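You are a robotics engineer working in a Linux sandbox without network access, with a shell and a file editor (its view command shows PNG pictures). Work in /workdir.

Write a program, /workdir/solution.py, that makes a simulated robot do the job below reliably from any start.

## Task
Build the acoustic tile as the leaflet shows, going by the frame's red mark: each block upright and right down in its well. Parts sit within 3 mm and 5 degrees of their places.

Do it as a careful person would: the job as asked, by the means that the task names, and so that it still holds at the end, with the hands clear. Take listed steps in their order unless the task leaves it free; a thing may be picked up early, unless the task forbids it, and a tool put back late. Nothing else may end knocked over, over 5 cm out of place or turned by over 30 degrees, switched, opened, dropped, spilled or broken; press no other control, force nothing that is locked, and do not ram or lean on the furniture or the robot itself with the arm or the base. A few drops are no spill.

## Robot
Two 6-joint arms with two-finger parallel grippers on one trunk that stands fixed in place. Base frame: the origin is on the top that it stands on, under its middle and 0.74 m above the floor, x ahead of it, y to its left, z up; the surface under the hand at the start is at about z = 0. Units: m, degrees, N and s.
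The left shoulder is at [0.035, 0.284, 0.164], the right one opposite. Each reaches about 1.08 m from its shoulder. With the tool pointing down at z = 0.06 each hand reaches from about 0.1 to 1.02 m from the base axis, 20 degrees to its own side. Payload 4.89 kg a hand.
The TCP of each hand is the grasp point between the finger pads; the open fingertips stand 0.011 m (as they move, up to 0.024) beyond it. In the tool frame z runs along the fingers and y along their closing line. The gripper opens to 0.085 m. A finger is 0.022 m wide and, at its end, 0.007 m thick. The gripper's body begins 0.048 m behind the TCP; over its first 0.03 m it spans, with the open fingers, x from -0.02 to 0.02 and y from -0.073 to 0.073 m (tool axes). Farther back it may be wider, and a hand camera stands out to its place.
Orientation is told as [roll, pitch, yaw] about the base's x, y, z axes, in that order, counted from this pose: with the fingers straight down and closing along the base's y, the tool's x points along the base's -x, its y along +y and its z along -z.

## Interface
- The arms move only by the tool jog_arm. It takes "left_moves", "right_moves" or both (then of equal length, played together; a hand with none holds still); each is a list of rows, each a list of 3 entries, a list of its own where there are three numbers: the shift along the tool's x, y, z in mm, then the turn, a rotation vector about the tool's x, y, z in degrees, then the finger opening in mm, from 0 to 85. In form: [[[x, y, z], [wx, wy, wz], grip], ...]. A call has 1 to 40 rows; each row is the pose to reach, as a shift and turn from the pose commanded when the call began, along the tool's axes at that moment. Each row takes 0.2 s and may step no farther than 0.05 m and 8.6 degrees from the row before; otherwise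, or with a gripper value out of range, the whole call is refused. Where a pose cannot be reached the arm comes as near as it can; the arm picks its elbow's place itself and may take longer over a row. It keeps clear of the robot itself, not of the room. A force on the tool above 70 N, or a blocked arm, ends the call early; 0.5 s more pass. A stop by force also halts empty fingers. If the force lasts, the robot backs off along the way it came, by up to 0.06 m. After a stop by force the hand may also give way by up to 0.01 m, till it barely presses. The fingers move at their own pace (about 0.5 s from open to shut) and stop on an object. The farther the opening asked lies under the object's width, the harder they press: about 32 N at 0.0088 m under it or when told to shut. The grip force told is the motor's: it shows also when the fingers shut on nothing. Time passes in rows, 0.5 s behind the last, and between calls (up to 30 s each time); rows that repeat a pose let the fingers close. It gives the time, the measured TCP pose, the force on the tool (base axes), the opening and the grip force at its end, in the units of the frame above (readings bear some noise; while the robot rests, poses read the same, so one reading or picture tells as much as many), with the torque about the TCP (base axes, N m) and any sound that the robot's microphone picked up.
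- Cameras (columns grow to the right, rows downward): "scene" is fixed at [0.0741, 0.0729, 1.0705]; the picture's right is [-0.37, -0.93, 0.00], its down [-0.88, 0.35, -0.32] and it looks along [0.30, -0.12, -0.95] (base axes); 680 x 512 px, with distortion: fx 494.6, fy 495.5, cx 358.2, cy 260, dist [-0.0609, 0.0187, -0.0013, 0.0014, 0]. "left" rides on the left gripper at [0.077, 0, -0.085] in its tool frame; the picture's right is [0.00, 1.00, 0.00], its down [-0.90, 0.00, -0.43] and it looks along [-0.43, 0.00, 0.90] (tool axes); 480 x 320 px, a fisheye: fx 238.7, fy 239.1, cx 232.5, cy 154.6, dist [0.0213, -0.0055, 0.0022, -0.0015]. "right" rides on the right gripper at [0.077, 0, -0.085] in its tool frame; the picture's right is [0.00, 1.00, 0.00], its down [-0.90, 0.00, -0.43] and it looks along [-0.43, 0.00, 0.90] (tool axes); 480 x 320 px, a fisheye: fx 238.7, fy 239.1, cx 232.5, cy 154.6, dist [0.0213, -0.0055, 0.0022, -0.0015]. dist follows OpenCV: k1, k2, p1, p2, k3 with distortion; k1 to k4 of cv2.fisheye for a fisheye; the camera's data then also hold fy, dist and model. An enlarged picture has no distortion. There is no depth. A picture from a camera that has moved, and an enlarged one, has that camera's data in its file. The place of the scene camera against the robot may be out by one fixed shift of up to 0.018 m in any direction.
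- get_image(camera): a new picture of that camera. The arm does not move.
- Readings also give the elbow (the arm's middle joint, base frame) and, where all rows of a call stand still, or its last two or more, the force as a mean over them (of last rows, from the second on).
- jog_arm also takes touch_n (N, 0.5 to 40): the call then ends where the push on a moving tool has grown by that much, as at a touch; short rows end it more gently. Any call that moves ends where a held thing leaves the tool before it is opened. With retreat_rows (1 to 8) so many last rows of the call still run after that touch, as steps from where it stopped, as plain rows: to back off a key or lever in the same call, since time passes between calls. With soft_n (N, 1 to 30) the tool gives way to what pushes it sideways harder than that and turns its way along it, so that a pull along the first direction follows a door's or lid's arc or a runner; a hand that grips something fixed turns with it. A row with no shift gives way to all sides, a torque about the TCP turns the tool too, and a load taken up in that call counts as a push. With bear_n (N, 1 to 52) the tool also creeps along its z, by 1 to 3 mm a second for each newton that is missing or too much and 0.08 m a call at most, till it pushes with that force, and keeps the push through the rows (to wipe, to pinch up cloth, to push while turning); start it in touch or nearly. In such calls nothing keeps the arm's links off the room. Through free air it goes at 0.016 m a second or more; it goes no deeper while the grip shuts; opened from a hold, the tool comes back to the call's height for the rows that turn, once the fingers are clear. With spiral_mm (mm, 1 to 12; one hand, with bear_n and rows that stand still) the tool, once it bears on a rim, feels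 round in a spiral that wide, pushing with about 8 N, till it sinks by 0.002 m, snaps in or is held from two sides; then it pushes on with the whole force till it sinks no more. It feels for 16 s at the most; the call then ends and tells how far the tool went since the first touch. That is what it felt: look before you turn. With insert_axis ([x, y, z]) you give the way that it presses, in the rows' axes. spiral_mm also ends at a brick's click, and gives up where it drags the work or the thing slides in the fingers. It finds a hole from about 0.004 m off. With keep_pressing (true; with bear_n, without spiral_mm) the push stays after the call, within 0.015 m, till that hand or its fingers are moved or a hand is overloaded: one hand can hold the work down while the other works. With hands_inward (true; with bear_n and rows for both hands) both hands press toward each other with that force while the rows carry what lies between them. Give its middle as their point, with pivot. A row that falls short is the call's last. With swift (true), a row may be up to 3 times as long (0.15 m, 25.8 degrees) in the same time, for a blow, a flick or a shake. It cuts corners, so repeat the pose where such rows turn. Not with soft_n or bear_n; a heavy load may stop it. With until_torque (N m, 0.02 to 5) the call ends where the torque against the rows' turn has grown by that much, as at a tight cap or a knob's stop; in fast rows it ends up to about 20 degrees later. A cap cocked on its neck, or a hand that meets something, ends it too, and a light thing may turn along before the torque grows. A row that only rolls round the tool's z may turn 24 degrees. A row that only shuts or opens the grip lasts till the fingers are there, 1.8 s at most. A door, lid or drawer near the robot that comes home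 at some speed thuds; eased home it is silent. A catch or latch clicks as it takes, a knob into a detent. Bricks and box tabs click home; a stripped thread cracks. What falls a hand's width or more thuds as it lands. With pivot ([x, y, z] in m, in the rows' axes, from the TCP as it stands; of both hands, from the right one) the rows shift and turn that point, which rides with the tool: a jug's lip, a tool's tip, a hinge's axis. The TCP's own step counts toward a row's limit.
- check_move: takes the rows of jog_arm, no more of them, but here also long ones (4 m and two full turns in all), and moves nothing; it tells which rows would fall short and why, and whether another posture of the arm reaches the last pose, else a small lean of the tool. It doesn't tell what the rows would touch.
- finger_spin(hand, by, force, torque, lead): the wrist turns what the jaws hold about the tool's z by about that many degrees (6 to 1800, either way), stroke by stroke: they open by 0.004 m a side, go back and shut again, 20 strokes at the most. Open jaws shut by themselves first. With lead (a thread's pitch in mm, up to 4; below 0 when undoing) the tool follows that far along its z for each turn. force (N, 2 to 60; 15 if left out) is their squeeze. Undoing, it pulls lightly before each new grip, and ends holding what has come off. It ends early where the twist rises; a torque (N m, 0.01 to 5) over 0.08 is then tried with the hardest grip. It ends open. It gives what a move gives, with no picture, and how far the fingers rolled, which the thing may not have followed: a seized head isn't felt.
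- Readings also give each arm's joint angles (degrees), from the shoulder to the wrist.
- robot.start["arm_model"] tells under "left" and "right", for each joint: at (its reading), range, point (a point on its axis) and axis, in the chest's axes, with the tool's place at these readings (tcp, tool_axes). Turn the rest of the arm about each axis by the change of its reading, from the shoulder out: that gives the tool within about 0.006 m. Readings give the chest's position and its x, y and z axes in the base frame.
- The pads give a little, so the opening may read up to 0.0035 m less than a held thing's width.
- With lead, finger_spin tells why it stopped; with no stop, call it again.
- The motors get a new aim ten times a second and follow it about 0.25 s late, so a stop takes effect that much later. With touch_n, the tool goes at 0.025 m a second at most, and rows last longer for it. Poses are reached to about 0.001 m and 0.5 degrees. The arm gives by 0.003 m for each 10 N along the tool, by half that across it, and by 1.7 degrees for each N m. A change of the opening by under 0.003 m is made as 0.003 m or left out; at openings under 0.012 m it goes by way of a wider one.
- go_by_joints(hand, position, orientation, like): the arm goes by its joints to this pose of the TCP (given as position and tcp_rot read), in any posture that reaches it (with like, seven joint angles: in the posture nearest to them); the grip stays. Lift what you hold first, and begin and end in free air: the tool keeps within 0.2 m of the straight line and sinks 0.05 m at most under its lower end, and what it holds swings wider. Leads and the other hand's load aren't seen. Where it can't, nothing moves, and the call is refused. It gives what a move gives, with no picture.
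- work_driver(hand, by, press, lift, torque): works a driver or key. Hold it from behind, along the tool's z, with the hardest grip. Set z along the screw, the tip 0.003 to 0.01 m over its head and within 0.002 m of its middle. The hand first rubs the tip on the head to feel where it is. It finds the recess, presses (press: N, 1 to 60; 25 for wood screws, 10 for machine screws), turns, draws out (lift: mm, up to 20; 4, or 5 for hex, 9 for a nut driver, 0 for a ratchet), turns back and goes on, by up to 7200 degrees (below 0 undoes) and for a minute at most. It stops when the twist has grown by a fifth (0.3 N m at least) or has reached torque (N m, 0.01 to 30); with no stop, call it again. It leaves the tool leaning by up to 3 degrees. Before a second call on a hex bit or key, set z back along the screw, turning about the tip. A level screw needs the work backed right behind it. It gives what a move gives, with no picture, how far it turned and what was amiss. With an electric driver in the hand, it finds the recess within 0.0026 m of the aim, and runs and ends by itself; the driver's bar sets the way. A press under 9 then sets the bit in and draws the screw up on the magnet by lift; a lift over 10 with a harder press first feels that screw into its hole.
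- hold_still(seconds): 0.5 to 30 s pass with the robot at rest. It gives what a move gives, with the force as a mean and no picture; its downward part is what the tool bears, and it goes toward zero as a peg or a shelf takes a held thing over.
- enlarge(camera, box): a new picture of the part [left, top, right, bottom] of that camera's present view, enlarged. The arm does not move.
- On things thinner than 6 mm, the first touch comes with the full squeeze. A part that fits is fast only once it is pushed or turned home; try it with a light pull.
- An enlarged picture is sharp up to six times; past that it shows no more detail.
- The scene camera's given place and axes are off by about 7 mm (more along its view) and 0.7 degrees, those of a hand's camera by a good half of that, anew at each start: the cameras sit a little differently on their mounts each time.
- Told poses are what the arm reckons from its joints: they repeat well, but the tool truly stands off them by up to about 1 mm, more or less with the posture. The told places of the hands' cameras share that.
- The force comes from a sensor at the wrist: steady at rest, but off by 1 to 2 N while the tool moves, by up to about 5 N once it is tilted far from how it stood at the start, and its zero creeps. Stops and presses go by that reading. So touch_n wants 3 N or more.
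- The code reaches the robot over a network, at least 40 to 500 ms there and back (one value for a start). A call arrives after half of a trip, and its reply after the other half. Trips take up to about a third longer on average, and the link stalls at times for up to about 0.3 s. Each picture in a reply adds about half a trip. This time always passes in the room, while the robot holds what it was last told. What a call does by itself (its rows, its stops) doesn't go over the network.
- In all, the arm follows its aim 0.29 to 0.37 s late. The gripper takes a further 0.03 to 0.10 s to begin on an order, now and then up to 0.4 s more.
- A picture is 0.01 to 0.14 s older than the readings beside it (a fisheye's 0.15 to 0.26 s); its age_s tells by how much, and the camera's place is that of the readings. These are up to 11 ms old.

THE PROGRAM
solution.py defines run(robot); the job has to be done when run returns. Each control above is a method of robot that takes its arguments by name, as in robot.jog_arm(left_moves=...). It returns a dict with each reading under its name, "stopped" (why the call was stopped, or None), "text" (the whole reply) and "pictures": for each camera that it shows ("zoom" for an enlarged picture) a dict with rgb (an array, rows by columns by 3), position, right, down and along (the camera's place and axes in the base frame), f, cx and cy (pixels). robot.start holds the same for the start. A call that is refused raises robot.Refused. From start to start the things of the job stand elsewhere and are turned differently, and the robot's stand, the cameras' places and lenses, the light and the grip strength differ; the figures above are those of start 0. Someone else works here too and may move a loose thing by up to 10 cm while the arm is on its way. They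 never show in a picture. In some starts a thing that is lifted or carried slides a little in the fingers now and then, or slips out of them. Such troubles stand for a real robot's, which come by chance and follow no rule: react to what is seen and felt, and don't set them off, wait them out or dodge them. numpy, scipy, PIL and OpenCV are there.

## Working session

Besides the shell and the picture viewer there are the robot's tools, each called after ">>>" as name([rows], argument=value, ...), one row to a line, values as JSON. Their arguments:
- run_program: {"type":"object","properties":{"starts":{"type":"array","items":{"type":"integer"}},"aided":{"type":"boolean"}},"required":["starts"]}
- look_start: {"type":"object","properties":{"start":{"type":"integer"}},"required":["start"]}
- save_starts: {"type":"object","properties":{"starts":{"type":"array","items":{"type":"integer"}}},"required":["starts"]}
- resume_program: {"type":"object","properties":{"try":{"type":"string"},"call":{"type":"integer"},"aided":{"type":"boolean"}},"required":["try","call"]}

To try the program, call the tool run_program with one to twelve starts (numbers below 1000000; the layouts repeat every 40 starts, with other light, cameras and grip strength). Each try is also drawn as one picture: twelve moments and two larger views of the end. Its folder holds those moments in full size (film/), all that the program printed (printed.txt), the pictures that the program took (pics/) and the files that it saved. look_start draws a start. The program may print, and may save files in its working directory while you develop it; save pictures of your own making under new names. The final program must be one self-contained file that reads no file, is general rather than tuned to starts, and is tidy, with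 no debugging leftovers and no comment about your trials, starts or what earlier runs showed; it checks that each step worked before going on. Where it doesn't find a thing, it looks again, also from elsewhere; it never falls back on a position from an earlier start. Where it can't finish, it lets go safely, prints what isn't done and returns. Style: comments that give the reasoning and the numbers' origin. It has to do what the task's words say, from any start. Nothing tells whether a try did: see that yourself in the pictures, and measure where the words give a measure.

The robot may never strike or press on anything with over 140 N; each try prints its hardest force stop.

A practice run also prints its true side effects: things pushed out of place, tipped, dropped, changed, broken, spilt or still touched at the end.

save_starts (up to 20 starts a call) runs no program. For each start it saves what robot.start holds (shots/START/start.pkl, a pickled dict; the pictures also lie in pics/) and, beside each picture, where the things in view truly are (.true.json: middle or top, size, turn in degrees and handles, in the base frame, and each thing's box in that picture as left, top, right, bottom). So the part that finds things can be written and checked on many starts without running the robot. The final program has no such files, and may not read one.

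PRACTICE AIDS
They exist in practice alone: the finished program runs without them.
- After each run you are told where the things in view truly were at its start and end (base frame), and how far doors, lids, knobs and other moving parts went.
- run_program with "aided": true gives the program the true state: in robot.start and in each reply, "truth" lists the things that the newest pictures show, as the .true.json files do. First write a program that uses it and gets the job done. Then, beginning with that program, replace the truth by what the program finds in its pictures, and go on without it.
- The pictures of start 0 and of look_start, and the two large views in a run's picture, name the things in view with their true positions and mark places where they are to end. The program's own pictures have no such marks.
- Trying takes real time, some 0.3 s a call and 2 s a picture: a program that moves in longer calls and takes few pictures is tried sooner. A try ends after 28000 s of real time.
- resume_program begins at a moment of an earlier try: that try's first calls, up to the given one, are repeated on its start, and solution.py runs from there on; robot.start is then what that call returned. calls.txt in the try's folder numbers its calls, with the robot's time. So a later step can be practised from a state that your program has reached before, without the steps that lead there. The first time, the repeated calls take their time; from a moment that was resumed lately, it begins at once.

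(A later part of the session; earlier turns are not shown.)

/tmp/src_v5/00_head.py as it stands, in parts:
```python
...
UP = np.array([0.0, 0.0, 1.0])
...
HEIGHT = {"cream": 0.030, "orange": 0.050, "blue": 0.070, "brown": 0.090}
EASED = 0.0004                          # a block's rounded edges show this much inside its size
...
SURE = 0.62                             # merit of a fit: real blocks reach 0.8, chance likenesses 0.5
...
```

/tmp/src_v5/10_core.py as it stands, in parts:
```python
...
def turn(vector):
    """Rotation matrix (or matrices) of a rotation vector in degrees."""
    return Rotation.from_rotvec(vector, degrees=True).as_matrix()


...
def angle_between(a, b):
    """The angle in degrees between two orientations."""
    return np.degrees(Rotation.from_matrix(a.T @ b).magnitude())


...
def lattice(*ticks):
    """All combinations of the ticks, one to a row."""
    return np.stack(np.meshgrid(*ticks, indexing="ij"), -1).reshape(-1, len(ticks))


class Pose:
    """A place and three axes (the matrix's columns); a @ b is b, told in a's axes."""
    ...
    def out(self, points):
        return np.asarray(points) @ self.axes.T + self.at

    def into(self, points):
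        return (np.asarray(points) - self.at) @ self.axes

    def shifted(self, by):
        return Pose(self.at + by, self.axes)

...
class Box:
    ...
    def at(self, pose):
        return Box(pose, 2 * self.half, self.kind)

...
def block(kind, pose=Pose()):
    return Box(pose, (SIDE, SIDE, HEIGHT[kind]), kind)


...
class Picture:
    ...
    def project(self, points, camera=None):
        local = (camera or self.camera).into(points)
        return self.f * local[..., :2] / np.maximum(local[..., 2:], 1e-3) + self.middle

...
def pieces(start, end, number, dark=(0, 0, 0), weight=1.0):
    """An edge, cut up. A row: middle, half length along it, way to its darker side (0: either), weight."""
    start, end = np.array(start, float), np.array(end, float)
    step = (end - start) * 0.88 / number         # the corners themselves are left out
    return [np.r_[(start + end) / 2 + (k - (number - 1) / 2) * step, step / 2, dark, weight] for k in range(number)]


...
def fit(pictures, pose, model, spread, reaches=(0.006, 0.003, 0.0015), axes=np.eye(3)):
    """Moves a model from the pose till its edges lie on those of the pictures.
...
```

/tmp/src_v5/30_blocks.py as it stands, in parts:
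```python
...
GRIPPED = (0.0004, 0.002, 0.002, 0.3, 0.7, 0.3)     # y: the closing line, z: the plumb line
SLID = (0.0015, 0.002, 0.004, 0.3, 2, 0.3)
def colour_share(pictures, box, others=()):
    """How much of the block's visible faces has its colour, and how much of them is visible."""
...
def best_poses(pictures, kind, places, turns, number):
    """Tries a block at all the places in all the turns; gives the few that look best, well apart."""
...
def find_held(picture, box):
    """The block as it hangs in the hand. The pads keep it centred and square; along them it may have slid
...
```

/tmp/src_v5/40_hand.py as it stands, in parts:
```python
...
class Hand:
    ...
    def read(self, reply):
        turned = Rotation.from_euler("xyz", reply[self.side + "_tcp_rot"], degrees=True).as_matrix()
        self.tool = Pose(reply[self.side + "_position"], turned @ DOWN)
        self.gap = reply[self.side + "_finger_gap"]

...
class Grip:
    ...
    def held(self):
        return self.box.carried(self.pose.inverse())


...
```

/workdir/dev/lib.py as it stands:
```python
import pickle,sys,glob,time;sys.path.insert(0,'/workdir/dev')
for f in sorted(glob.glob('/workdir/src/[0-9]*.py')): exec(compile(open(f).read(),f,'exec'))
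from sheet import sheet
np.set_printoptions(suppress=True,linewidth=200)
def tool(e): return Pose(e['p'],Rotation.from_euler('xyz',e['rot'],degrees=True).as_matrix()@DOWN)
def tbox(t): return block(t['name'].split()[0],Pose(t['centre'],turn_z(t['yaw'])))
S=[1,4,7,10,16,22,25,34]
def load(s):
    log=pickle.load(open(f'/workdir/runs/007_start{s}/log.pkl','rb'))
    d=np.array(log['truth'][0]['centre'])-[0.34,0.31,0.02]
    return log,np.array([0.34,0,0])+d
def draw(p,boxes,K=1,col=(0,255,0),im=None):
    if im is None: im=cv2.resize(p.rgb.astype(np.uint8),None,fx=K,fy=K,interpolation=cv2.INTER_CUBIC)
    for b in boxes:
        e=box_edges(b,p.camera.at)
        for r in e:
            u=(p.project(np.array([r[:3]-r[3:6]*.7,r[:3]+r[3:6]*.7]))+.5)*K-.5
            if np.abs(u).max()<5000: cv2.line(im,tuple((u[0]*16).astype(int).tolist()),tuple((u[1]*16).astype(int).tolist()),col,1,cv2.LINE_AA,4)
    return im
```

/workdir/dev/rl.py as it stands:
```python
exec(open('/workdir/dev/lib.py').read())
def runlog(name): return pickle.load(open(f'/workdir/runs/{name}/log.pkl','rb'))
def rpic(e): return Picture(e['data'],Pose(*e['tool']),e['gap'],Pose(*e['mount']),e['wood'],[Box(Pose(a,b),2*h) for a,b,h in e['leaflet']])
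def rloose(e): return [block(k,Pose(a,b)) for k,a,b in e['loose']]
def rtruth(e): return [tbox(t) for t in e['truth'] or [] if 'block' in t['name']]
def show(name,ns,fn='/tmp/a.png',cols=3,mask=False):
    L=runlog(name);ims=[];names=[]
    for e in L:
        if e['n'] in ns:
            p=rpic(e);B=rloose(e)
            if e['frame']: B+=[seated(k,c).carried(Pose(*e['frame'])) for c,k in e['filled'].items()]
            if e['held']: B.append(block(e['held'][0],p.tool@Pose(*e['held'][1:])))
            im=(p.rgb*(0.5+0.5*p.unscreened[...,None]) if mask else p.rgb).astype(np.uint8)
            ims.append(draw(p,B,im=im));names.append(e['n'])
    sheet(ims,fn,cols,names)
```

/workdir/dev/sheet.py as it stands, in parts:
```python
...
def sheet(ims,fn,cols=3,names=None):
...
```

View /tmp/a.png

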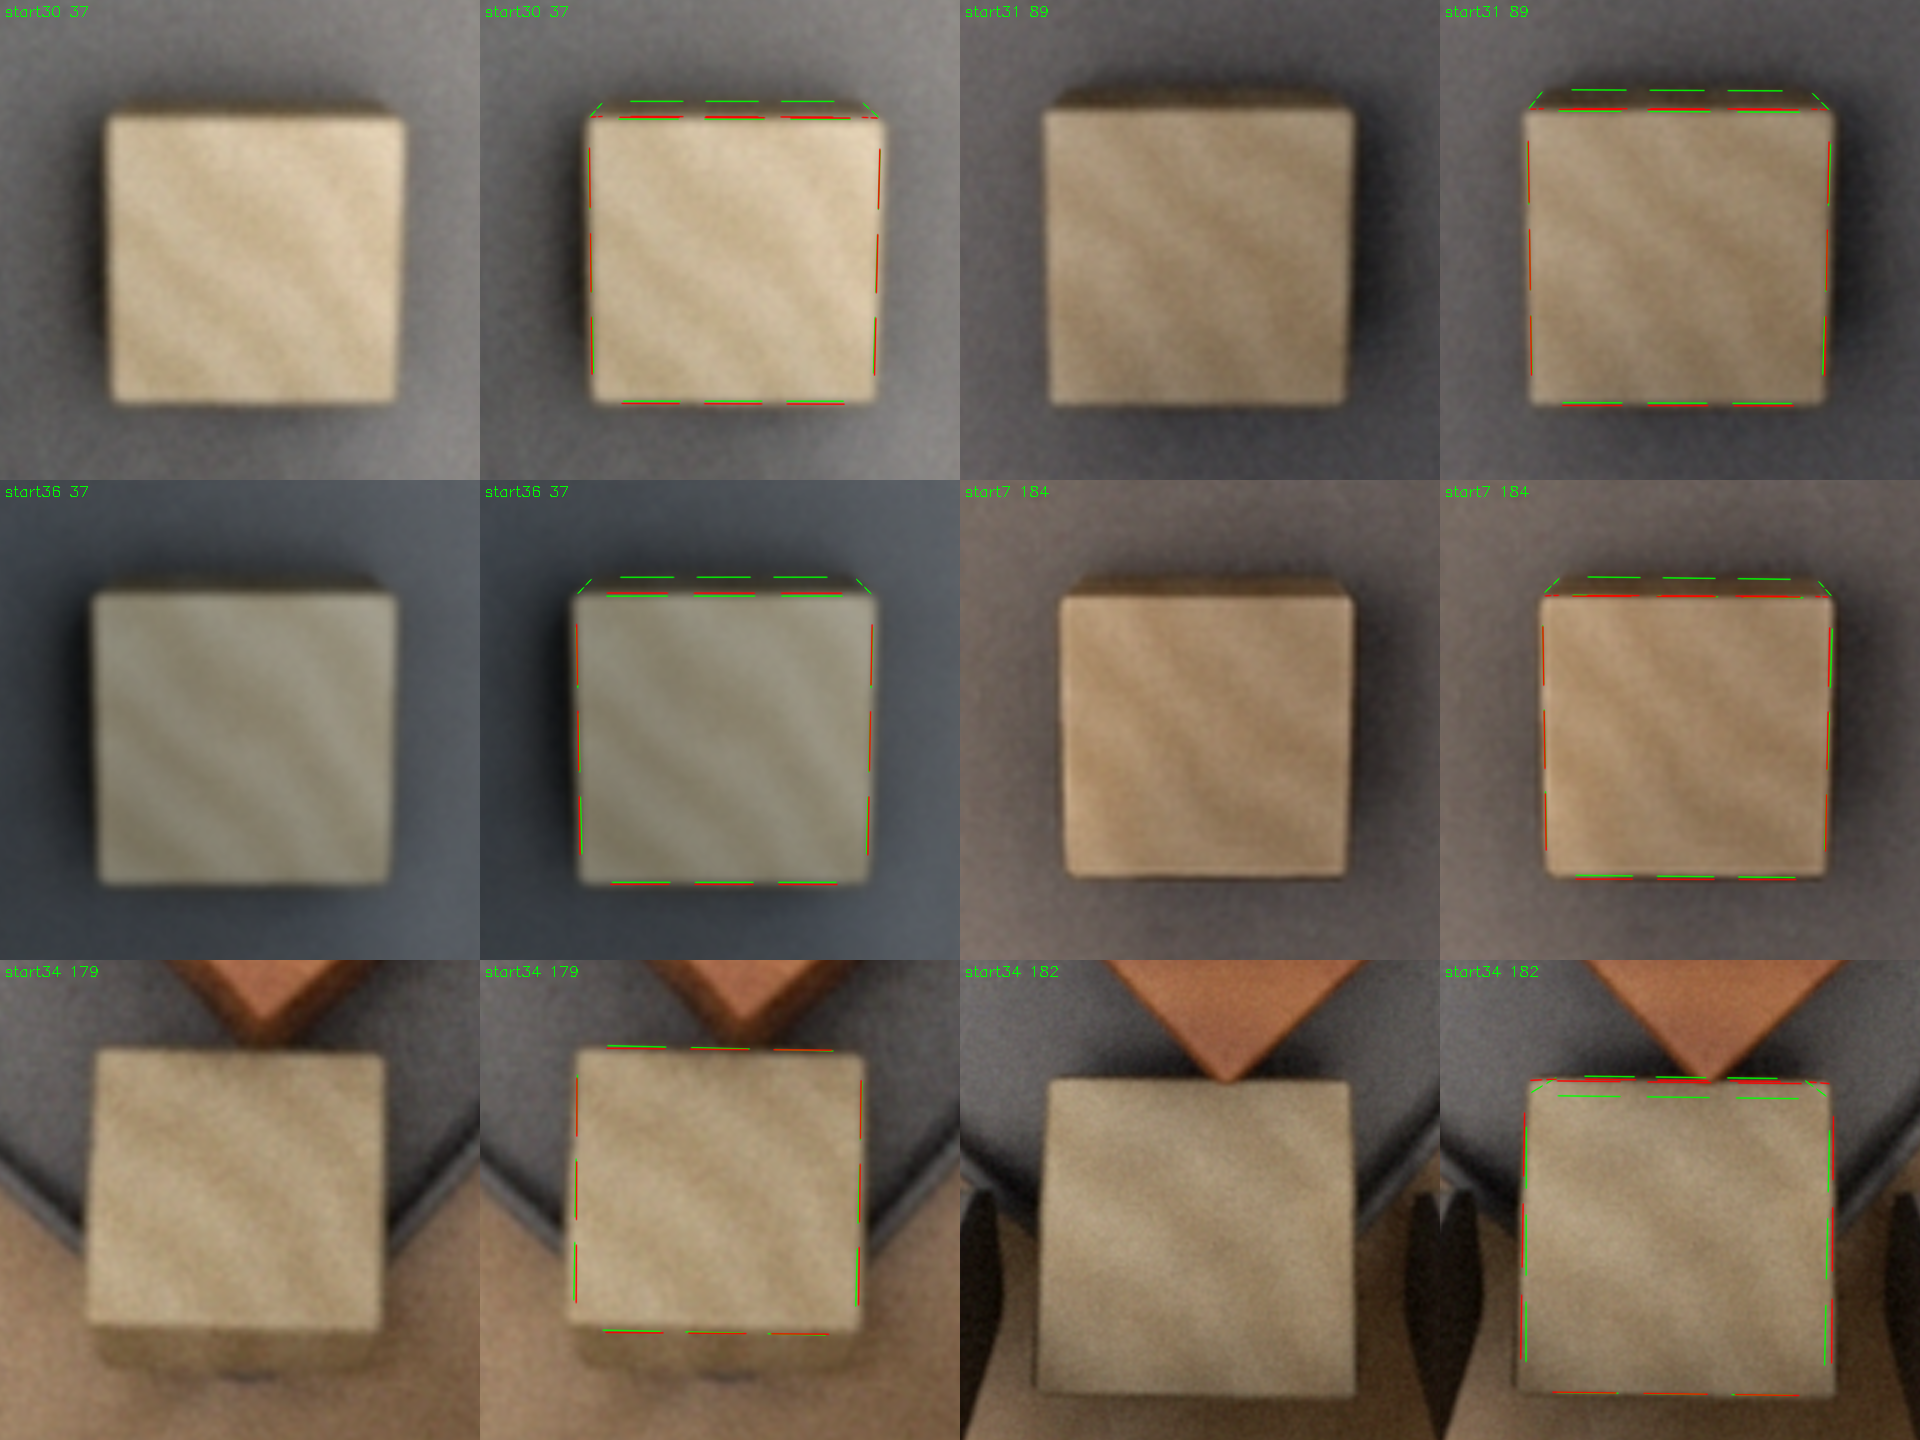

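```bash
cd /workdir && python3 dev/odd.py 012 013 014 | grep '==\|held\|lowered' | cut -c1-150 | awk '/==/{h=$0;next}{if(h)print h;h="";print}' | grep -v 'left the tool' | head -90
```

```text
== 012_start0
[ 196.4 #105]   lowered [-0.1, -0.0, 11.1] 0.3 [0.2, -0.1, -0.4] 0.04
[ 208.8 #114]   lowered [0.1, -0.1, 11.2] 0.2 [-0.8, 1.0, 0.1] 0.04
[ 584.0 #334]   lowered [0.3, 0.5, 10.3] 0.3 [-0.3, 0.5, -0.3] 0.04
== 012_start11
[ 181.2 #101]   held moved [0.5, -0.4, -0.1] turn 1.2 merit 1.00 in tool [-2.1, -0.4, 30.8] ERR[1.4, 0.1, -2.7] truetilt 5
[ 189.4 #105]   lowered [1.3, 0.1, -1.5] 0.4 [3.8, 2.0, 2.3] 0.0399
[ 323.1 #198]   held moved [-0.4, -0.6, 2.2] turn 2.2 merit 0.96 in tool [-2.2, -0.6, 21.9] ERR[-0.0, -0.6, -0.3] truetilt 2
[ 349.7 #217]   held moved [-1.4, -0.6, 3.4] turn 3.0 merit 1.00 in tool [-2.7, -0.6, 24.4] ERR[0.4, -0.9, -1.0] truetilt 3
== 012_start2
[ 275.6 #160]   held moved [1.5, 0.7, -4.5] turn 0.7 merit 0.87 in tool [2.1, 0.7, 14.6] ERR[-1.6, 0.8, 4.6] truetilt 0
[ 283.4 #164]   lowered [-0.7, 0.3, 16.3] 0.1 [-0.1, -0.3, -0.2] 0.04
[ 287.0 #168]   held moved [-2.6, -0.2, 5.3] turn 1.1 merit 1.00 in tool [-0.5, 0.4, 19.9] ERR[0.7, 1.0, -1.0] truetilt 1
== 012_start3
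[  88.3 #45]   held moved [-1.1, -0.1, 2.9] turn 1.0 merit 0.95 in tool [-1.3, -0.1, 31.0] ERR[-0.3, -1.1, 0.3] truetilt 1
[  94.8 #49]   lowered [-0.4, -0.0, 11.4] 0.5 [0.1, -0.8, -0.5] 0.04
[ 107.5 #58]   lowered [0.3, -0.3, 11.6] 0.2 [-0.2, -0.4, -0.3] 0.04
== 012_start5
[ 172.3 #100]   held moved [0.1, 1.0, 0.0] turn 0.3 merit 1.00 in tool [-2.9, 1.0, 29.3] ERR[2.7, 1.4, -3.4] truetilt 5
[ 181.9 #106]   lowered [2.4, -0.3, 1.2] 0.2 [5.1, 1.1, 10.2] 0.04
[ 200.0 #120]   held moved [-1.8, 0.6, -2.0] turn 20.8 merit 0.89 in tool [-2.7, 0.6, 26.0] ERR[1.2, 0.3, 0.6] truetilt 21
[ 463.8 #290]   lowered [0.6, 0.5, 11.1] 0.2 [1.2, 0.4, -0.4] 0.04
== 012_start6
[ 110.6 #63]   held moved [0.0, -0.3, 3.4] turn 0.2 merit 0.97 in tool [0.4, -0.3, 28.2] ERR[-0.0, 0.5, -0.5] truetilt 0
[ 201.8 #117]   held moved [1.1, -0.3, 27.4] turn 5.6 merit 0.96 in tool [1.6, -0.3, 46.6] ERR[1.3, -0.3, -0.9] truetilt 6
== 012_start8
[  78.5 #45]   held moved [-1.5, -0.6, 5.5] turn 2.1 merit 0.84 in tool [-1.5, -0.6, 33.7] ERR[-0.0, -0.8, -1.3] truetilt 3
[  84.4 #49]   lowered [-0.4, 0.3, 10.7] 0.5 [-0.9, -0.5, 0.7] 0.04
[  88.4 #53]   held moved [-1.0, 0.2, 1.0] turn 3.8 merit 0.95 in tool [-2.6, -0.4, 34.7] ERR[-0.3, -0.8, -0.5] truetilt 5
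[ 124.2 #73]   held moved [-0.3, 0.2, 5.0] turn 2.2 merit 0.92 in tool [0.8, 0.2, 27.9] ERR[-0.1, 0.1, 0.4] truetilt 2
[ 187.6 #109]   held moved [0.0, -0.2, 0.4] turn 0.3 merit 1.00 in tool [-2.0, -0.2, 30.7] ERR[1.1, -0.8, -3.1] truetilt 4
[ 262.0 #146]   held moved [-1.2, 0.3, 2.0] turn 0.4 merit 1.00 in tool [-3.2, 0.3, 25.5] ERR[-1.2, -0.6, -2.8] truetilt 1
[ 617.6 #366]   held moved [-0.1, 0.1, 4.5] turn 0.2 merit 0.80 in tool [0.1, 0.1, 44.2] ERR[0.3, 0.5, -0.1] truetilt 0
== 013_start10
[  74.9 #45]   held moved [0.1, -0.2, -0.1] turn 0.1 merit 0.68 in tool [0.1, -0.2, 25.7] ERR[1.4, -0.4, -1.4] truetilt 0
== 013_start12
[  70.7 #45]   held moved [-0.3, 0.7, 3.5] turn 0.6 merit 0.89 in tool [-0.1, 0.7, 29.8] ERR[-1.0, 0.6, -1.0] truetilt 1
[ 131.1 #81]   held moved [-0.2, -0.4, 0.4] turn 0.1 merit 0.67 in tool [0.7, -0.4, 26.2] ERR[0.3, -0.4, -1.5] truetilt 0
[ 499.7 #322]   held moved [0.5, -0.6, 6.0] turn 0.3 merit 1.00 in tool [0.2, -0.6, 45.9] ERR[0.3, -0.4, -1.1] truetilt 0
== 013_start14
[ 163.2 #89]   held moved [0.2, -0.2, 1.2] turn 0.1 merit 0.95 in tool [0.6, -0.2, 27.0] ERR[0.2, 0.1, -2.8] truetilt 0
== 013_start16
[ 228.9 #117]   held moved [-1.0, 0.4, 22.1] turn 7.1 merit 1.00 in tool [-0.8, 0.4, 41.3] ERR[1.5, 0.2, -1.1] truetilt 8
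[ 471.1 #249]   held moved [-0.1, 0.5, 6.0] turn 0.3 merit 1.00 in tool [-0.2, 0.5, 46.8] ERR[1.0, -0.0, -1.5] truetilt 1
== 013_start17
[  85.8 #45]   held None
[  89.9 #48]   held moved [0.3, -0.0, 0.4] turn 0.2 merit 0.64 in tool [0.3, -0.0, 24.9] ERR[-0.3, 0.2, -1.5] truetilt 0
[ 307.0 #162]   held None
[ 311.0 #165]   held None
[ 314.9 #168]   held None
[ 321.1 #171]   held None
== 013_start25
[  88.2 #45]   held moved [-0.1, 0.4, 0.5] turn 0.2 merit 0.71 in tool [-0.6, 0.4, 24.9] ERR[0.6, 0.0, -1.6] truetilt 0
[ 168.7 #83]   held moved [-0.1, 0.5, 0.2] turn 0.8 merit 1.00 in tool [-1.0, 0.5, 28.7] ERR[0.1, 0.2, -2.6] truetilt 0
== 013_start34
[ 245.5 #147]   held None
[ 248.3 #150]   held None
[ 251.1 #153]   held None
[ 255.2 #156]   held None
[ 280.7 #175]   held moved [-0.9, -0.8, 0.7] turn 0.2 merit 0.63 in tool [-0.1, -0.8, 25.3] ERR[-1.5, -0.7, -1.6] truetilt 0
[ 568.4 #360]   held moved [1.4, -0.2, 24.8] turn 0.2 merit 1.00 in tool [1.8, -0.2, 64.5] ERR[0.2, -0.8, -0.2] truetilt 0
[ 594.4 #377]   held moved [-0.7, -0.1, 22.3] turn 0.1 merit 1.00 in tool [-0.4, -0.1, 61.2] ERR[-0.1, -0.5, -0.6] truetilt 0
== 013_start4
[ 116.1 #63]   held moved [0.3, -0.2, -0.7] turn 0.2 merit 0.63 in tool [-0.2, -0.2, 23.5] ERR[0.9, -0.3, -1.1] truetilt 0
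== 013_start7
[  90.2 #45]   held None
[  94.3 #48]   held None
[  98.3 #51]   held None
[ 104.4 #54]   held None
[ 139.0 #73]   held None
[ 142.9 #76]   held None
[ 147.2 #79]   held None
[ 153.2 #82]   held None
[ 184.3 #99]   held None
[ 188.4 #102]   held None
[ 192.4 #105]   held None
[ 198.3 #108]   held None
[ 229.5 #125]   held None
[ 233.7 #128]   held None
[ 237.8 #131]   held None
[ 243.8 #134]   held None
[ 275.3 #151]   held None
[ 279.3 #154]   held None
[ 283.4 #157]   held None
[ 289.4 #160]   held None
[ 323.1 #179]   held None
[ 327.1 #182]   held None
[ 331.0 #185]   held None
[ 337.1 #188]   held None
[ 369.8 #206]   held None
```

```bash
cd /workdir && cat > dev/t26.py <<'EOF'
# in-hand pose: real pictures, and the same with the expectation disturbed as by a slide
exec(open('/workdir/dev/rl.py').read())
import os
from multiprocessing import Pool
if not os.path.exists('/tmp/held.pkl'):
    D=[]
    for d in sorted(sum([glob.glob(f'/workdir/runs/{a}*') for a in ('012','013','014','015')],[])):
        name=os.path.basename(d);L=runlog(name);k=0
        for i,e in enumerate(L):
            if not e['held'] or not e['truth'] or L[i-1]['held']: continue
            tool_=Pose(*e['tool']);tr=[t for t in e['truth'] if t['name'].startswith(e['held'][0]) and np.linalg.norm(t['centre']-tool_.at)<0.085]
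            if not tr: continue
            t=max(tr,key=lambda t:t['centre'][2]);exp=tool_@Pose(*e['held'][1:])
            if np.linalg.norm((t['centre']-exp.at)[:2])>0.02: continue
            k+=1
            if e['held'][0]=='cream' or k%3==0 or t['tilt']%90 or np.linalg.norm(t['centre']-exp.at)>0.0035: D.append((name,dict(e,truth=t)))
    pickle.dump(D,open('/tmp/held.pkl','wb'))
D=pickle.load(open('/tmp/held.pkl','rb'))
if len(sys.argv)>2: exec(open(sys.argv[2]).read())
def job(i):
    name,e=D[i];t=e['truth'];p=rpic(e);exp=block(e['held'][0],p.tool@Pose(*e['held'][1:]))
    tt=min(t['tilt'],180-t['tilt'])
    if sys.argv[1]=='slid':
        if np.linalg.norm(t['centre']-exp.pose.at)>0.0035 or abs(tt-exp.pose.tilt)>1.5 or i%2: return None
        r=np.random.default_rng(i);s=r.uniform(0.003,0.012 if exp.kind=='cream' else 0.025);a=r.choice([0,0,1])*r.uniform(-20,20)
        R=turn(a*p.tool.axes[:,1]);exp=exp.at(Pose(p.tool.at+R@(exp.pose.at-p.tool.at)+s*UP,R@exp.pose.axes));name+=f' s{s*1000:.0f} a{a:.0f}'
    g=find_held(p,exp);err=(g.pose.at-t['centre'])*1000
    return name,e['n'],exp.kind,np.hypot(*err[:2]),err[2],abs(g.pose.tilt-tt),tt
with Pool(2) as P: R=[r for r in P.map(job,range(len(D)),8) if r]
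for kind in HEIGHT:
    a=np.array([r[3:] for r in R if r[2]==kind]);print(kind,len(a),'xy med %.2f p95 %.2f | z med %.2f | tilt med %.2f p95 %.2f | bad %d'%(np.median(a[:,0]),np.percentile(a[:,0],95),np.median(a[:,1]),np.median(a[:,2]),np.percentile(a[:,2],95),((a[:,0]>2.8)|(a[:,2]>3)|(abs(a[:,1]+1)>3.5)).sum()))
for r in [r for r in R if r[3]>2.8 or r[5]>3 or abs(r[4]+1)>3.5][:30]: print('  ',r[0][4:],r[1],r[2],'xy %.1f z %.1f tilt err %.1f true %d'%r[3:])
EOF
time python3 dev/t26.py real; time python3 dev/t26.py slid
```

```text
cream 195 xy med 0.84 p95 2.12 | z med -0.72 | tilt med 0.28 p95 3.83 | bad 13
orange 77 xy med 0.83 p95 1.60 | z med -0.51 | tilt med 0.38 p95 0.94 | bad 0
blue 75 xy med 0.73 p95 1.55 | z med -0.73 | tilt med 0.36 p95 1.07 | bad 2
brown 66 xy med 0.76 p95 1.69 | z med -0.64 | tilt med 0.32 p95 0.72 | bad 3
   start11 101 cream xy 1.8 z -3.1 tilt err 4.8 true 5
   start2 103 cream xy 1.7 z -2.4 tilt err 3.8 true 4
   start3 116 cream xy 1.5 z -2.8 tilt err 5.8 true 6
   start5 100 cream xy 3.1 z -3.4 tilt err 4.7 true 5
   start5 120 cream xy 0.8 z 0.1 tilt err 20.9 true 21
   start6 99 cream xy 2.6 z -2.4 tilt err 3.6 true 4
   start8 109 cream xy 1.3 z -3.1 tilt err 3.8 true 4
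   start8 366 brown xy 0.4 z 3.3 tilt err 0.3 true 0
   start9 110 cream xy 0.3 z -2.3 tilt err 3.9 true 4
   start20 308 blue xy 2.7 z -0.9 tilt err 4.4 true 5
   start21 350 blue xy 3.2 z -0.9 tilt err 1.4 true 2
   start21 490 brown xy 3.5 z -0.3 tilt err 3.7 true 4
   start30 45 cream xy 2.9 z 3.9 tilt err 9.3 true 3
   start30 67 cream xy 5.2 z -0.5 tilt err 9.4 true 3
   start34 113 cream xy 1.8 z -3.1 tilt err 7.0 true 0
   start34 187 cream xy 3.2 z -1.3 tilt err 10.7 true 11
   start36 45 cream xy 5.3 z 1.2 tilt err 12.8 true 3
   start38 431 brown xy 5.5 z 1.5 tilt err 0.7 true 5
cream 88 xy med 0.83 p95 4.50 | z med -0.40 | tilt med 0.40 p95 17.11 | bad 12
orange 36 xy med 0.94 p95 2.88 | z med -0.65 | tilt med 0.49 p95 2.52 | bad 2
blue 39 xy med 0.71 p95 4.94 | z med -0.51 | tilt med 0.36 p95 12.22 | bad 4
brown 24 xy med 0.66 p95 1.79 | z med -0.45 | tilt med 0.31 p95 0.76 | bad 2
   start8 s11 a-17 91 cream xy 4.1 z 1.0 tilt err 17.4 true 0
   start13 s22 a-15 248 blue xy 10.7 z 20.8 tilt err 30.1 true 0
   start22 s9 a8 63 cream xy 0.9 z 0.9 tilt err 5.0 true 0
   start17 s4 a13 122 cream xy 3.3 z 33.7 tilt err 20.5 true 0
   start18 s21 a-17 153 orange xy 7.7 z 35.4 tilt err 6.3 true 0
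   start19 s11 a20 113 cream xy 7.3 z 11.5 tilt err 20.0 true 0
   start19 s24 a-12 189 orange xy 5.5 z 14.0 tilt err 22.9 true 0
   start20 s25 a12 234 blue xy 4.9 z 26.2 tilt err 12.1 true 0
   start24 s17 a-18 308 blue xy 2.7 z 0.9 tilt err 4.8 true 1
   start26 s5 a-17 45 cream xy 4.7 z 4.5 tilt err 16.6 true 0
   start26 s8 a12 82 cream xy 18.1 z 26.1 tilt err 7.7 true 0
   start27 s6 a10 45 cream xy 5.2 z 1.9 tilt err 17.5 true 0
   start27 s24 a0 374 brown xy 1.7 z 9.0 tilt err 0.2 true 0
   start29 s18 a14 335 brown xy 6.1 z 0.9 tilt err 9.0 true 1
   start32 s12 a19 45 cream xy 2.2 z -0.7 tilt err 7.7 true 0
   start34 s9 a-0 113 cream xy 1.9 z -3.1 tilt err 7.0 true 0
   start34 s8 a-3 221 cream xy 0.7 z -2.1 tilt err 5.4 true 0
   start34 s23 a16 366 blue xy 5.0 z 22.5 tilt err 13.1 true 1
   start36 s7 a-16 87 cream xy 5.7 z -3.8 tilt err 16.1 true 0
   start7 s4 a19 136 cream xy 3.6 z 4.2 tilt err 19.2 true 90
real	0m19.091s
user	0m29.699s
sys	0m2.911s

real	0m28.754s
user	0m53.110s
sys	0m2.781s
```

```bash
cd /workdir && cat > /tmp/v1.py <<'EOF'
import os
THIN=float(os.environ.get('THIN',0.002));LAM=float(os.environ.get('LAM',0.5));PD=float(os.environ.get('PD',0.15));PA=float(os.environ.get('PA',100));SH=float(os.environ.get('SH',0.85))
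def box_edges(box, eye, weight=1.0, above=-np.inf):
    local, half, rows = box.pose.into(eye), box.half - EASED, []
    way = np.abs(local) / np.linalg.norm(local)
    wide = (np.abs(local) - half) / np.linalg.norm(local) * 2 * (way @ half - way * half)
    shown = np.sign(local) * ((wide > THIN) | (way == way.max()))
    for k in range(3):
        i, j = (k + 1) % 3, (k + 2) % 3
        for si, sj in ((1, 1), (1, -1), (-1, 1), (-1, -1)):
            if si == shown[i] or sj == shown[j]:
                ends = np.zeros((2, 3))
                ends[:, i], ends[:, j], ends[:, k] = si * half[i], sj * half[j], (-half[k], half[k])
                rows += pieces(*box.pose.out(ends), round(half[k] / 0.007), weight=weight)
    rows = np.reshape(rows, (-1, 10))
    return rows[rows[:, 2] > above]
def fit_block3(pictures, box, others, spread, reaches=(0.006, 0.003, 0.0015), axes=np.eye(3)):
    shape = block(box.kind)
    pose, share, seen = fit(pictures, box.pose, lambda pose, p: (box_edges(shape, pose.into(p.camera.at)), others), spread, reaches, axes)
    colour, visible = colour_share(pictures, box.at(pose), others)
    needed = 0.35 if box.kind == "cream" else 0.6
    return box.at(pose), share * min(1, colour / needed) * (seen >= 9 and visible > 0.3), seen
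def find_held(picture, box):
    across = picture.tool.axes[:, 1]
    axes = np.column_stack([np.cross(across, UP), across, UP])
    def tried(guess, spread):
        found, merit, seen = fit_block3([picture], guess, [], spread, axes=axes)
        moved = np.linalg.norm(found.pose.at - box.pose.at) / PD + angle_between(found.pose.axes, box.pose.axes) / PA
        return seen * (merit - LAM) / (1-LAM) / 19 - moved, merit, found
    best = tried(box, GRIPPED)
    if best[1] < SH or np.linalg.norm(best[2].pose.at - box.pose.at) > 0.002:
        ticks = np.arange(-0.033, 0.034, 0.003)
        turns = turn(np.outer(np.arange(-40, 41, 5), across)) @ box.pose.axes
        guesses = [box.at(box.pose.shifted(-slide * UP)) for slide in np.arange(0.003, 0.03, 0.003)]
        guesses += best_poses([picture], box.kind, box.pose.at + lattice(ticks, [0], ticks) @ axes.T, turns, 8)
        best = max([best] + [tried(guess, SLID) for guess in guesses], key=lambda entry: entry[0])
    return best[2] if best[1] > SURE else box
EOF
for v in "LAM=0.5" "LAM=0.25" "LAM=0.25 THIN=0.0012" "LAM=0.25 PD=0.1 PA=60"; do echo "#### $v"; env $v python3 dev/t26.py real /tmp/v1.py | grep -v 'start\(11\|2\|3\|5\|6\|8\|9\) \(9\|10\|11\).* cream'; env $v python3 dev/t26.py slid /tmp/v1.py | head -4; done
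```

```text
#### LAM=0.5
cream 195 xy med 0.81 p95 1.94 | z med -0.78 | tilt med 0.26 p95 2.47 | bad 9
orange 77 xy med 0.83 p95 1.60 | z med -0.51 | tilt med 0.38 p95 0.94 | bad 0
blue 75 xy med 0.73 p95 1.55 | z med -0.73 | tilt med 0.36 p95 1.07 | bad 2
brown 66 xy med 0.76 p95 1.71 | z med -0.66 | tilt med 0.32 p95 0.77 | bad 3
   start5 120 cream xy 0.8 z 0.1 tilt err 20.9 true 21
   start8 366 brown xy 0.4 z 3.3 tilt err 0.3 true 0
   start20 308 blue xy 2.7 z -0.9 tilt err 4.4 true 5
   start21 350 blue xy 3.2 z -0.9 tilt err 1.4 true 2
   start21 490 brown xy 3.5 z -0.3 tilt err 3.7 true 4
   start34 187 cream xy 3.4 z -0.9 tilt err 9.7 true 11
   start38 431 brown xy 3.5 z -3.4 tilt err 4.6 true 5
cream 88 xy med 0.80 p95 2.97 | z med -0.41 | tilt med 0.40 p95 12.72 | bad 8
orange 36 xy med 0.88 p95 1.83 | z med -0.77 | tilt med 0.48 p95 1.31 | bad 1
blue 39 xy med 0.70 p95 1.60 | z med -0.56 | tilt med 0.36 p95 0.89 | bad 1
brown 24 xy med 0.66 p95 1.92 | z med -0.45 | tilt med 0.31 p95 0.76 | bad 1
#### LAM=0.25
cream 195 xy med 0.81 p95 1.94 | z med -0.78 | tilt med 0.26 p95 2.47 | bad 9
orange 77 xy med 0.83 p95 1.60 | z med -0.51 | tilt med 0.38 p95 0.94 | bad 0
blue 75 xy med 0.73 p95 1.55 | z med -0.73 | tilt med 0.36 p95 1.07 | bad 2
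brown 66 xy med 0.76 p95 1.86 | z med -0.66 | tilt med 0.32 p95 0.77 | bad 4
   start5 120 cream xy 0.8 z 0.1 tilt err 20.9 true 21
   start8 366 brown xy 0.4 z 3.3 tilt err 0.3 true 0
   start17 416 brown xy 4.5 z -4.0 tilt err 1.9 true 2
   start20 308 blue xy 2.7 z -0.9 tilt err 4.4 true 5
   start21 350 blue xy 3.2 z -0.9 tilt err 1.4 true 2
   start21 490 brown xy 3.5 z -0.3 tilt err 3.7 true 4
   start34 187 cream xy 3.4 z -0.9 tilt err 9.7 true 11
   start38 431 brown xy 3.5 z -3.4 tilt err 4.6 true 5
cream 88 xy med 0.80 p95 2.25 | z med -0.41 | tilt med 0.40 p95 9.21 | bad 9
orange 36 xy med 0.88 p95 1.83 | z med -0.77 | tilt med 0.48 p95 1.31 | bad 1
blue 39 xy med 0.70 p95 1.60 | z med -0.56 | tilt med 0.36 p95 0.89 | bad 1
brown 24 xy med 0.66 p95 1.92 | z med -0.45 | tilt med 0.31 p95 0.76 | bad 1
#### LAM=0.25 THIN=0.0012
cream 195 xy med 0.82 p95 1.94 | z med -0.77 | tilt med 0.26 p95 2.08 | bad 9
orange 77 xy med 0.83 p95 1.60 | z med -0.51 | tilt med 0.38 p95 0.94 | bad 0
blue 75 xy med 0.73 p95 1.55 | z med -0.73 | tilt med 0.36 p95 1.07 | bad 2
brown 66 xy med 0.76 p95 1.71 | z med -0.66 | tilt med 0.32 p95 0.74 | bad 3
   start5 120 cream xy 0.8 z 0.1 tilt err 20.9 true 21
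   start8 366 brown xy 0.4 z 3.3 tilt err 0.3 true 0
   start20 308 blue xy 2.7 z -0.9 tilt err 4.4 true 5
   start21 350 blue xy 3.2 z -0.9 tilt err 1.4 true 2
   start21 490 brown xy 3.5 z -0.3 tilt err 3.7 true 4
   start34 187 cream xy 3.8 z -0.6 tilt err 10.0 true 11
   start38 431 brown xy 3.5 z -3.4 tilt err 4.6 true 5
cream 88 xy med 0.80 p95 2.25 | z med -0.41 | tilt med 0.40 p95 7.71 | bad 10
orange 36 xy med 0.88 p95 1.83 | z med -0.77 | tilt med 0.48 p95 1.31 | bad 1
blue 39 xy med 0.70 p95 1.60 | z med -0.56 | tilt med 0.36 p95 0.89 | bad 1
brown 24 xy med 0.66 p95 1.92 | z med -0.45 | tilt med 0.31 p95 0.76 | bad 1
#### LAM=0.25 PD=0.1 PA=60
cream 195 xy med 0.81 p95 1.94 | z med -0.78 | tilt med 0.26 p95 2.47 | bad 9
orange 77 xy med 0.83 p95 1.60 | z med -0.51 | tilt med 0.38 p95 0.94 | bad 0
blue 75 xy med 0.73 p95 1.55 | z med -0.73 | tilt med 0.36 p95 1.07 | bad 2
brown 66 xy med 0.76 p95 1.86 | z med -0.66 | tilt med 0.32 p95 0.77 | bad 4
   start5 120 cream xy 0.8 z 0.1 tilt err 20.9 true 21
   start8 366 brown xy 0.4 z 3.3 tilt err 0.3 true 0
   start17 416 brown xy 4.5 z -4.0 tilt err 1.9 true 2
   start20 308 blue xy 2.7 z -0.9 tilt err 4.4 true 5
   start21 350 blue xy 3.2 z -0.9 tilt err 1.4 true 2
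   start21 490 brown xy 3.5 z -0.3 tilt err 3.7 true 4
   start34 187 cream xy 3.4 z -0.9 tilt err 9.7 true 11
   start38 431 brown xy 3.5 z -3.4 tilt err 4.6 true 5
cream 88 xy med 0.81 p95 5.12 | z med -0.38 | tilt med 0.40 p95 16.60 | bad 10
orange 36 xy med 0.88 p95 1.83 | z med -0.77 | tilt med 0.48 p95 1.31 | bad 1
blue 39 xy med 0.70 p95 1.60 | z med -0.56 | tilt med 0.36 p95 0.89 | bad 1
brown 24 xy med 0.66 p95 1.92 | z med -0.45 | tilt med 0.31 p95 0.76 | bad 1
```

```bash
cd /workdir && grep -B12 -A8 '#120\]' runs/012_start5/dbg.txt runs/012_start5/printed.txt 2>/dev/null| cut -d- -f2- | cut -c1-190 | head -30; cat > /tmp/t.py <<'EOF'
exec(open('/workdir/dev/rl.py').read());exec(open('/tmp/v1.py').read())
ims=[];names=[]
for n,k in [('012_start5',120),('012_start8',366),('014_start21',490),('014_start20',308)]:
    e=[e for e in runlog(n) if e['n']==k][0]; p=rpic(e)
    box=block(e['held'][0],p.tool@Pose(*e['held'][1:]))
    f=find_held(p,box);print(box.pose.tilt,f.pose.tilt)
    K=2
    im=cv2.resize(p.rgb.astype(np.uint8),None,fx=K,fy=K,interpolation=cv2.INTER_CUBIC)
    c=(p.project(box.pose.at)*K).astype(int); raw=im.copy()
    im=draw(p,[box],K,(0,255,0),im); im=draw(p,[f],K,(255,0,0),im)
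    s=np.s_[max(c[1]-200,0):max(c[1]-200,0)+400,c[0]-200:c[0]+200]
    ims+= [raw[s],im[s]]; names+=[f'{n[4:]} {k}']*2
sheet(ims,'/tmp/a.png',4,names)
EOF
python3 /tmp/t.py
```

```text
[ 139.1 #82]   held moved [-0.5, 0.8, 0.6] turn 0.2 merit 0.86 in tool [-0.4, 0.8, 27.0] ERR[-0.0, 0.5, -1.4] truetilt 0
[ 139.1 #82]   frame [339.6, -49.8, 0.1] -0.2 share 0.97 seen 94
[ 145.6 #85]   lowered [-0.0, 0.2, -0.7] 0.2 [-0.2, 0.4, 0.1] 0.04
[ 148.6 #88]   let go; filled 3 loose 13  
[ 155.3 #90] plan  1.7s right cream@[340.0, -279.6, 18.8] tilt0.0 yaw5 cost 8.4 tilt 22 yaw 5 open 49 held [0.0, 0.0, 29.0]
[ 168.7 #97]   picked 0.04
[ 172.3 #100]   held moved [0.1, 1.0, 0.0] turn 0.3 merit 1.00 in tool [-2.9, 1.0, 29.3] ERR[2.7, 1.4, -3.4] truetilt 5
[ 172.3 #100]   frame [340.8, -49.1, 0.3] -0.3 share 0.98 seen 118
[ 181.9 #106]   lowered [2.4, -0.3, 1.2] 0.2 [5.1, 1.1, 10.2] 0.04
[ 185.4 #109]   let go; filled 3 loose 13  
[ 185.4 #110] plan  0.3s right cream@[410.4, -71.8, 35.9] tilt0.0 yaw-0 cost 2.0 tilt 0 yaw -0 open 56 held [0.0, 0.0, 24.6]
[ 197.5 #117]   picked 0.04
1.8, 0.6, -2.0] turn 20.8 merit 0.89 in tool [-2.7, 0.6, 26.0] ERR[1.2, 0.3, 0.6] truetilt 21
49.4, 0.3] -0.2 share 0.95 seen 87
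[ 200.0 #121] check: right hand would fall short: row 9, 10, 11, 12, 13 (row 9: the arm would meet the robot's body; short by 0.033 m and 8.0 degrees; another posture of the arm reaches the 
[ 204.7 #124]   held moved [-0.2, 0.1, 0.5] turn 0.5 merit 1.00 in tool [-3.0, 0.7, 26.5] ERR[1.5, 1.2, 0.3] truetilt 0
[ 209.7 #127]   lowered [0.5, 0.8, 0.3] 0.2 [0.1, 0.3, 0.1] 0.04
[ 212.7 #130]   let go; filled 3 loose 13  
[ 212.7 #131] plan  0.7s right cream@[194.7, -118.2, 15.0] tilt0.0 yaw-0 cost 2.5 tilt 0 yaw -0 open 56 held [0.0, 0.0, 24.6]
[ 225.9 #138]   picked 0.04
[ 229.8 #141]   held moved [-0.3, 0.5, 0.7] turn 1.0 merit 0.90 in tool [0.0, 0.5, 24.5] ERR[1.4, 0.3, 0.4] truetilt 1
[ 229.8 #141]   frame [340.8, -49.3, 0.4] -0.2 share 0.99 seen 82
0.023946915488375138 0.08976952877832946
0.18056234507203453 0.3134777082434841
0.3187548320110544 0.3482272225454901
0.32059038240938964 0.6059013311325062
```

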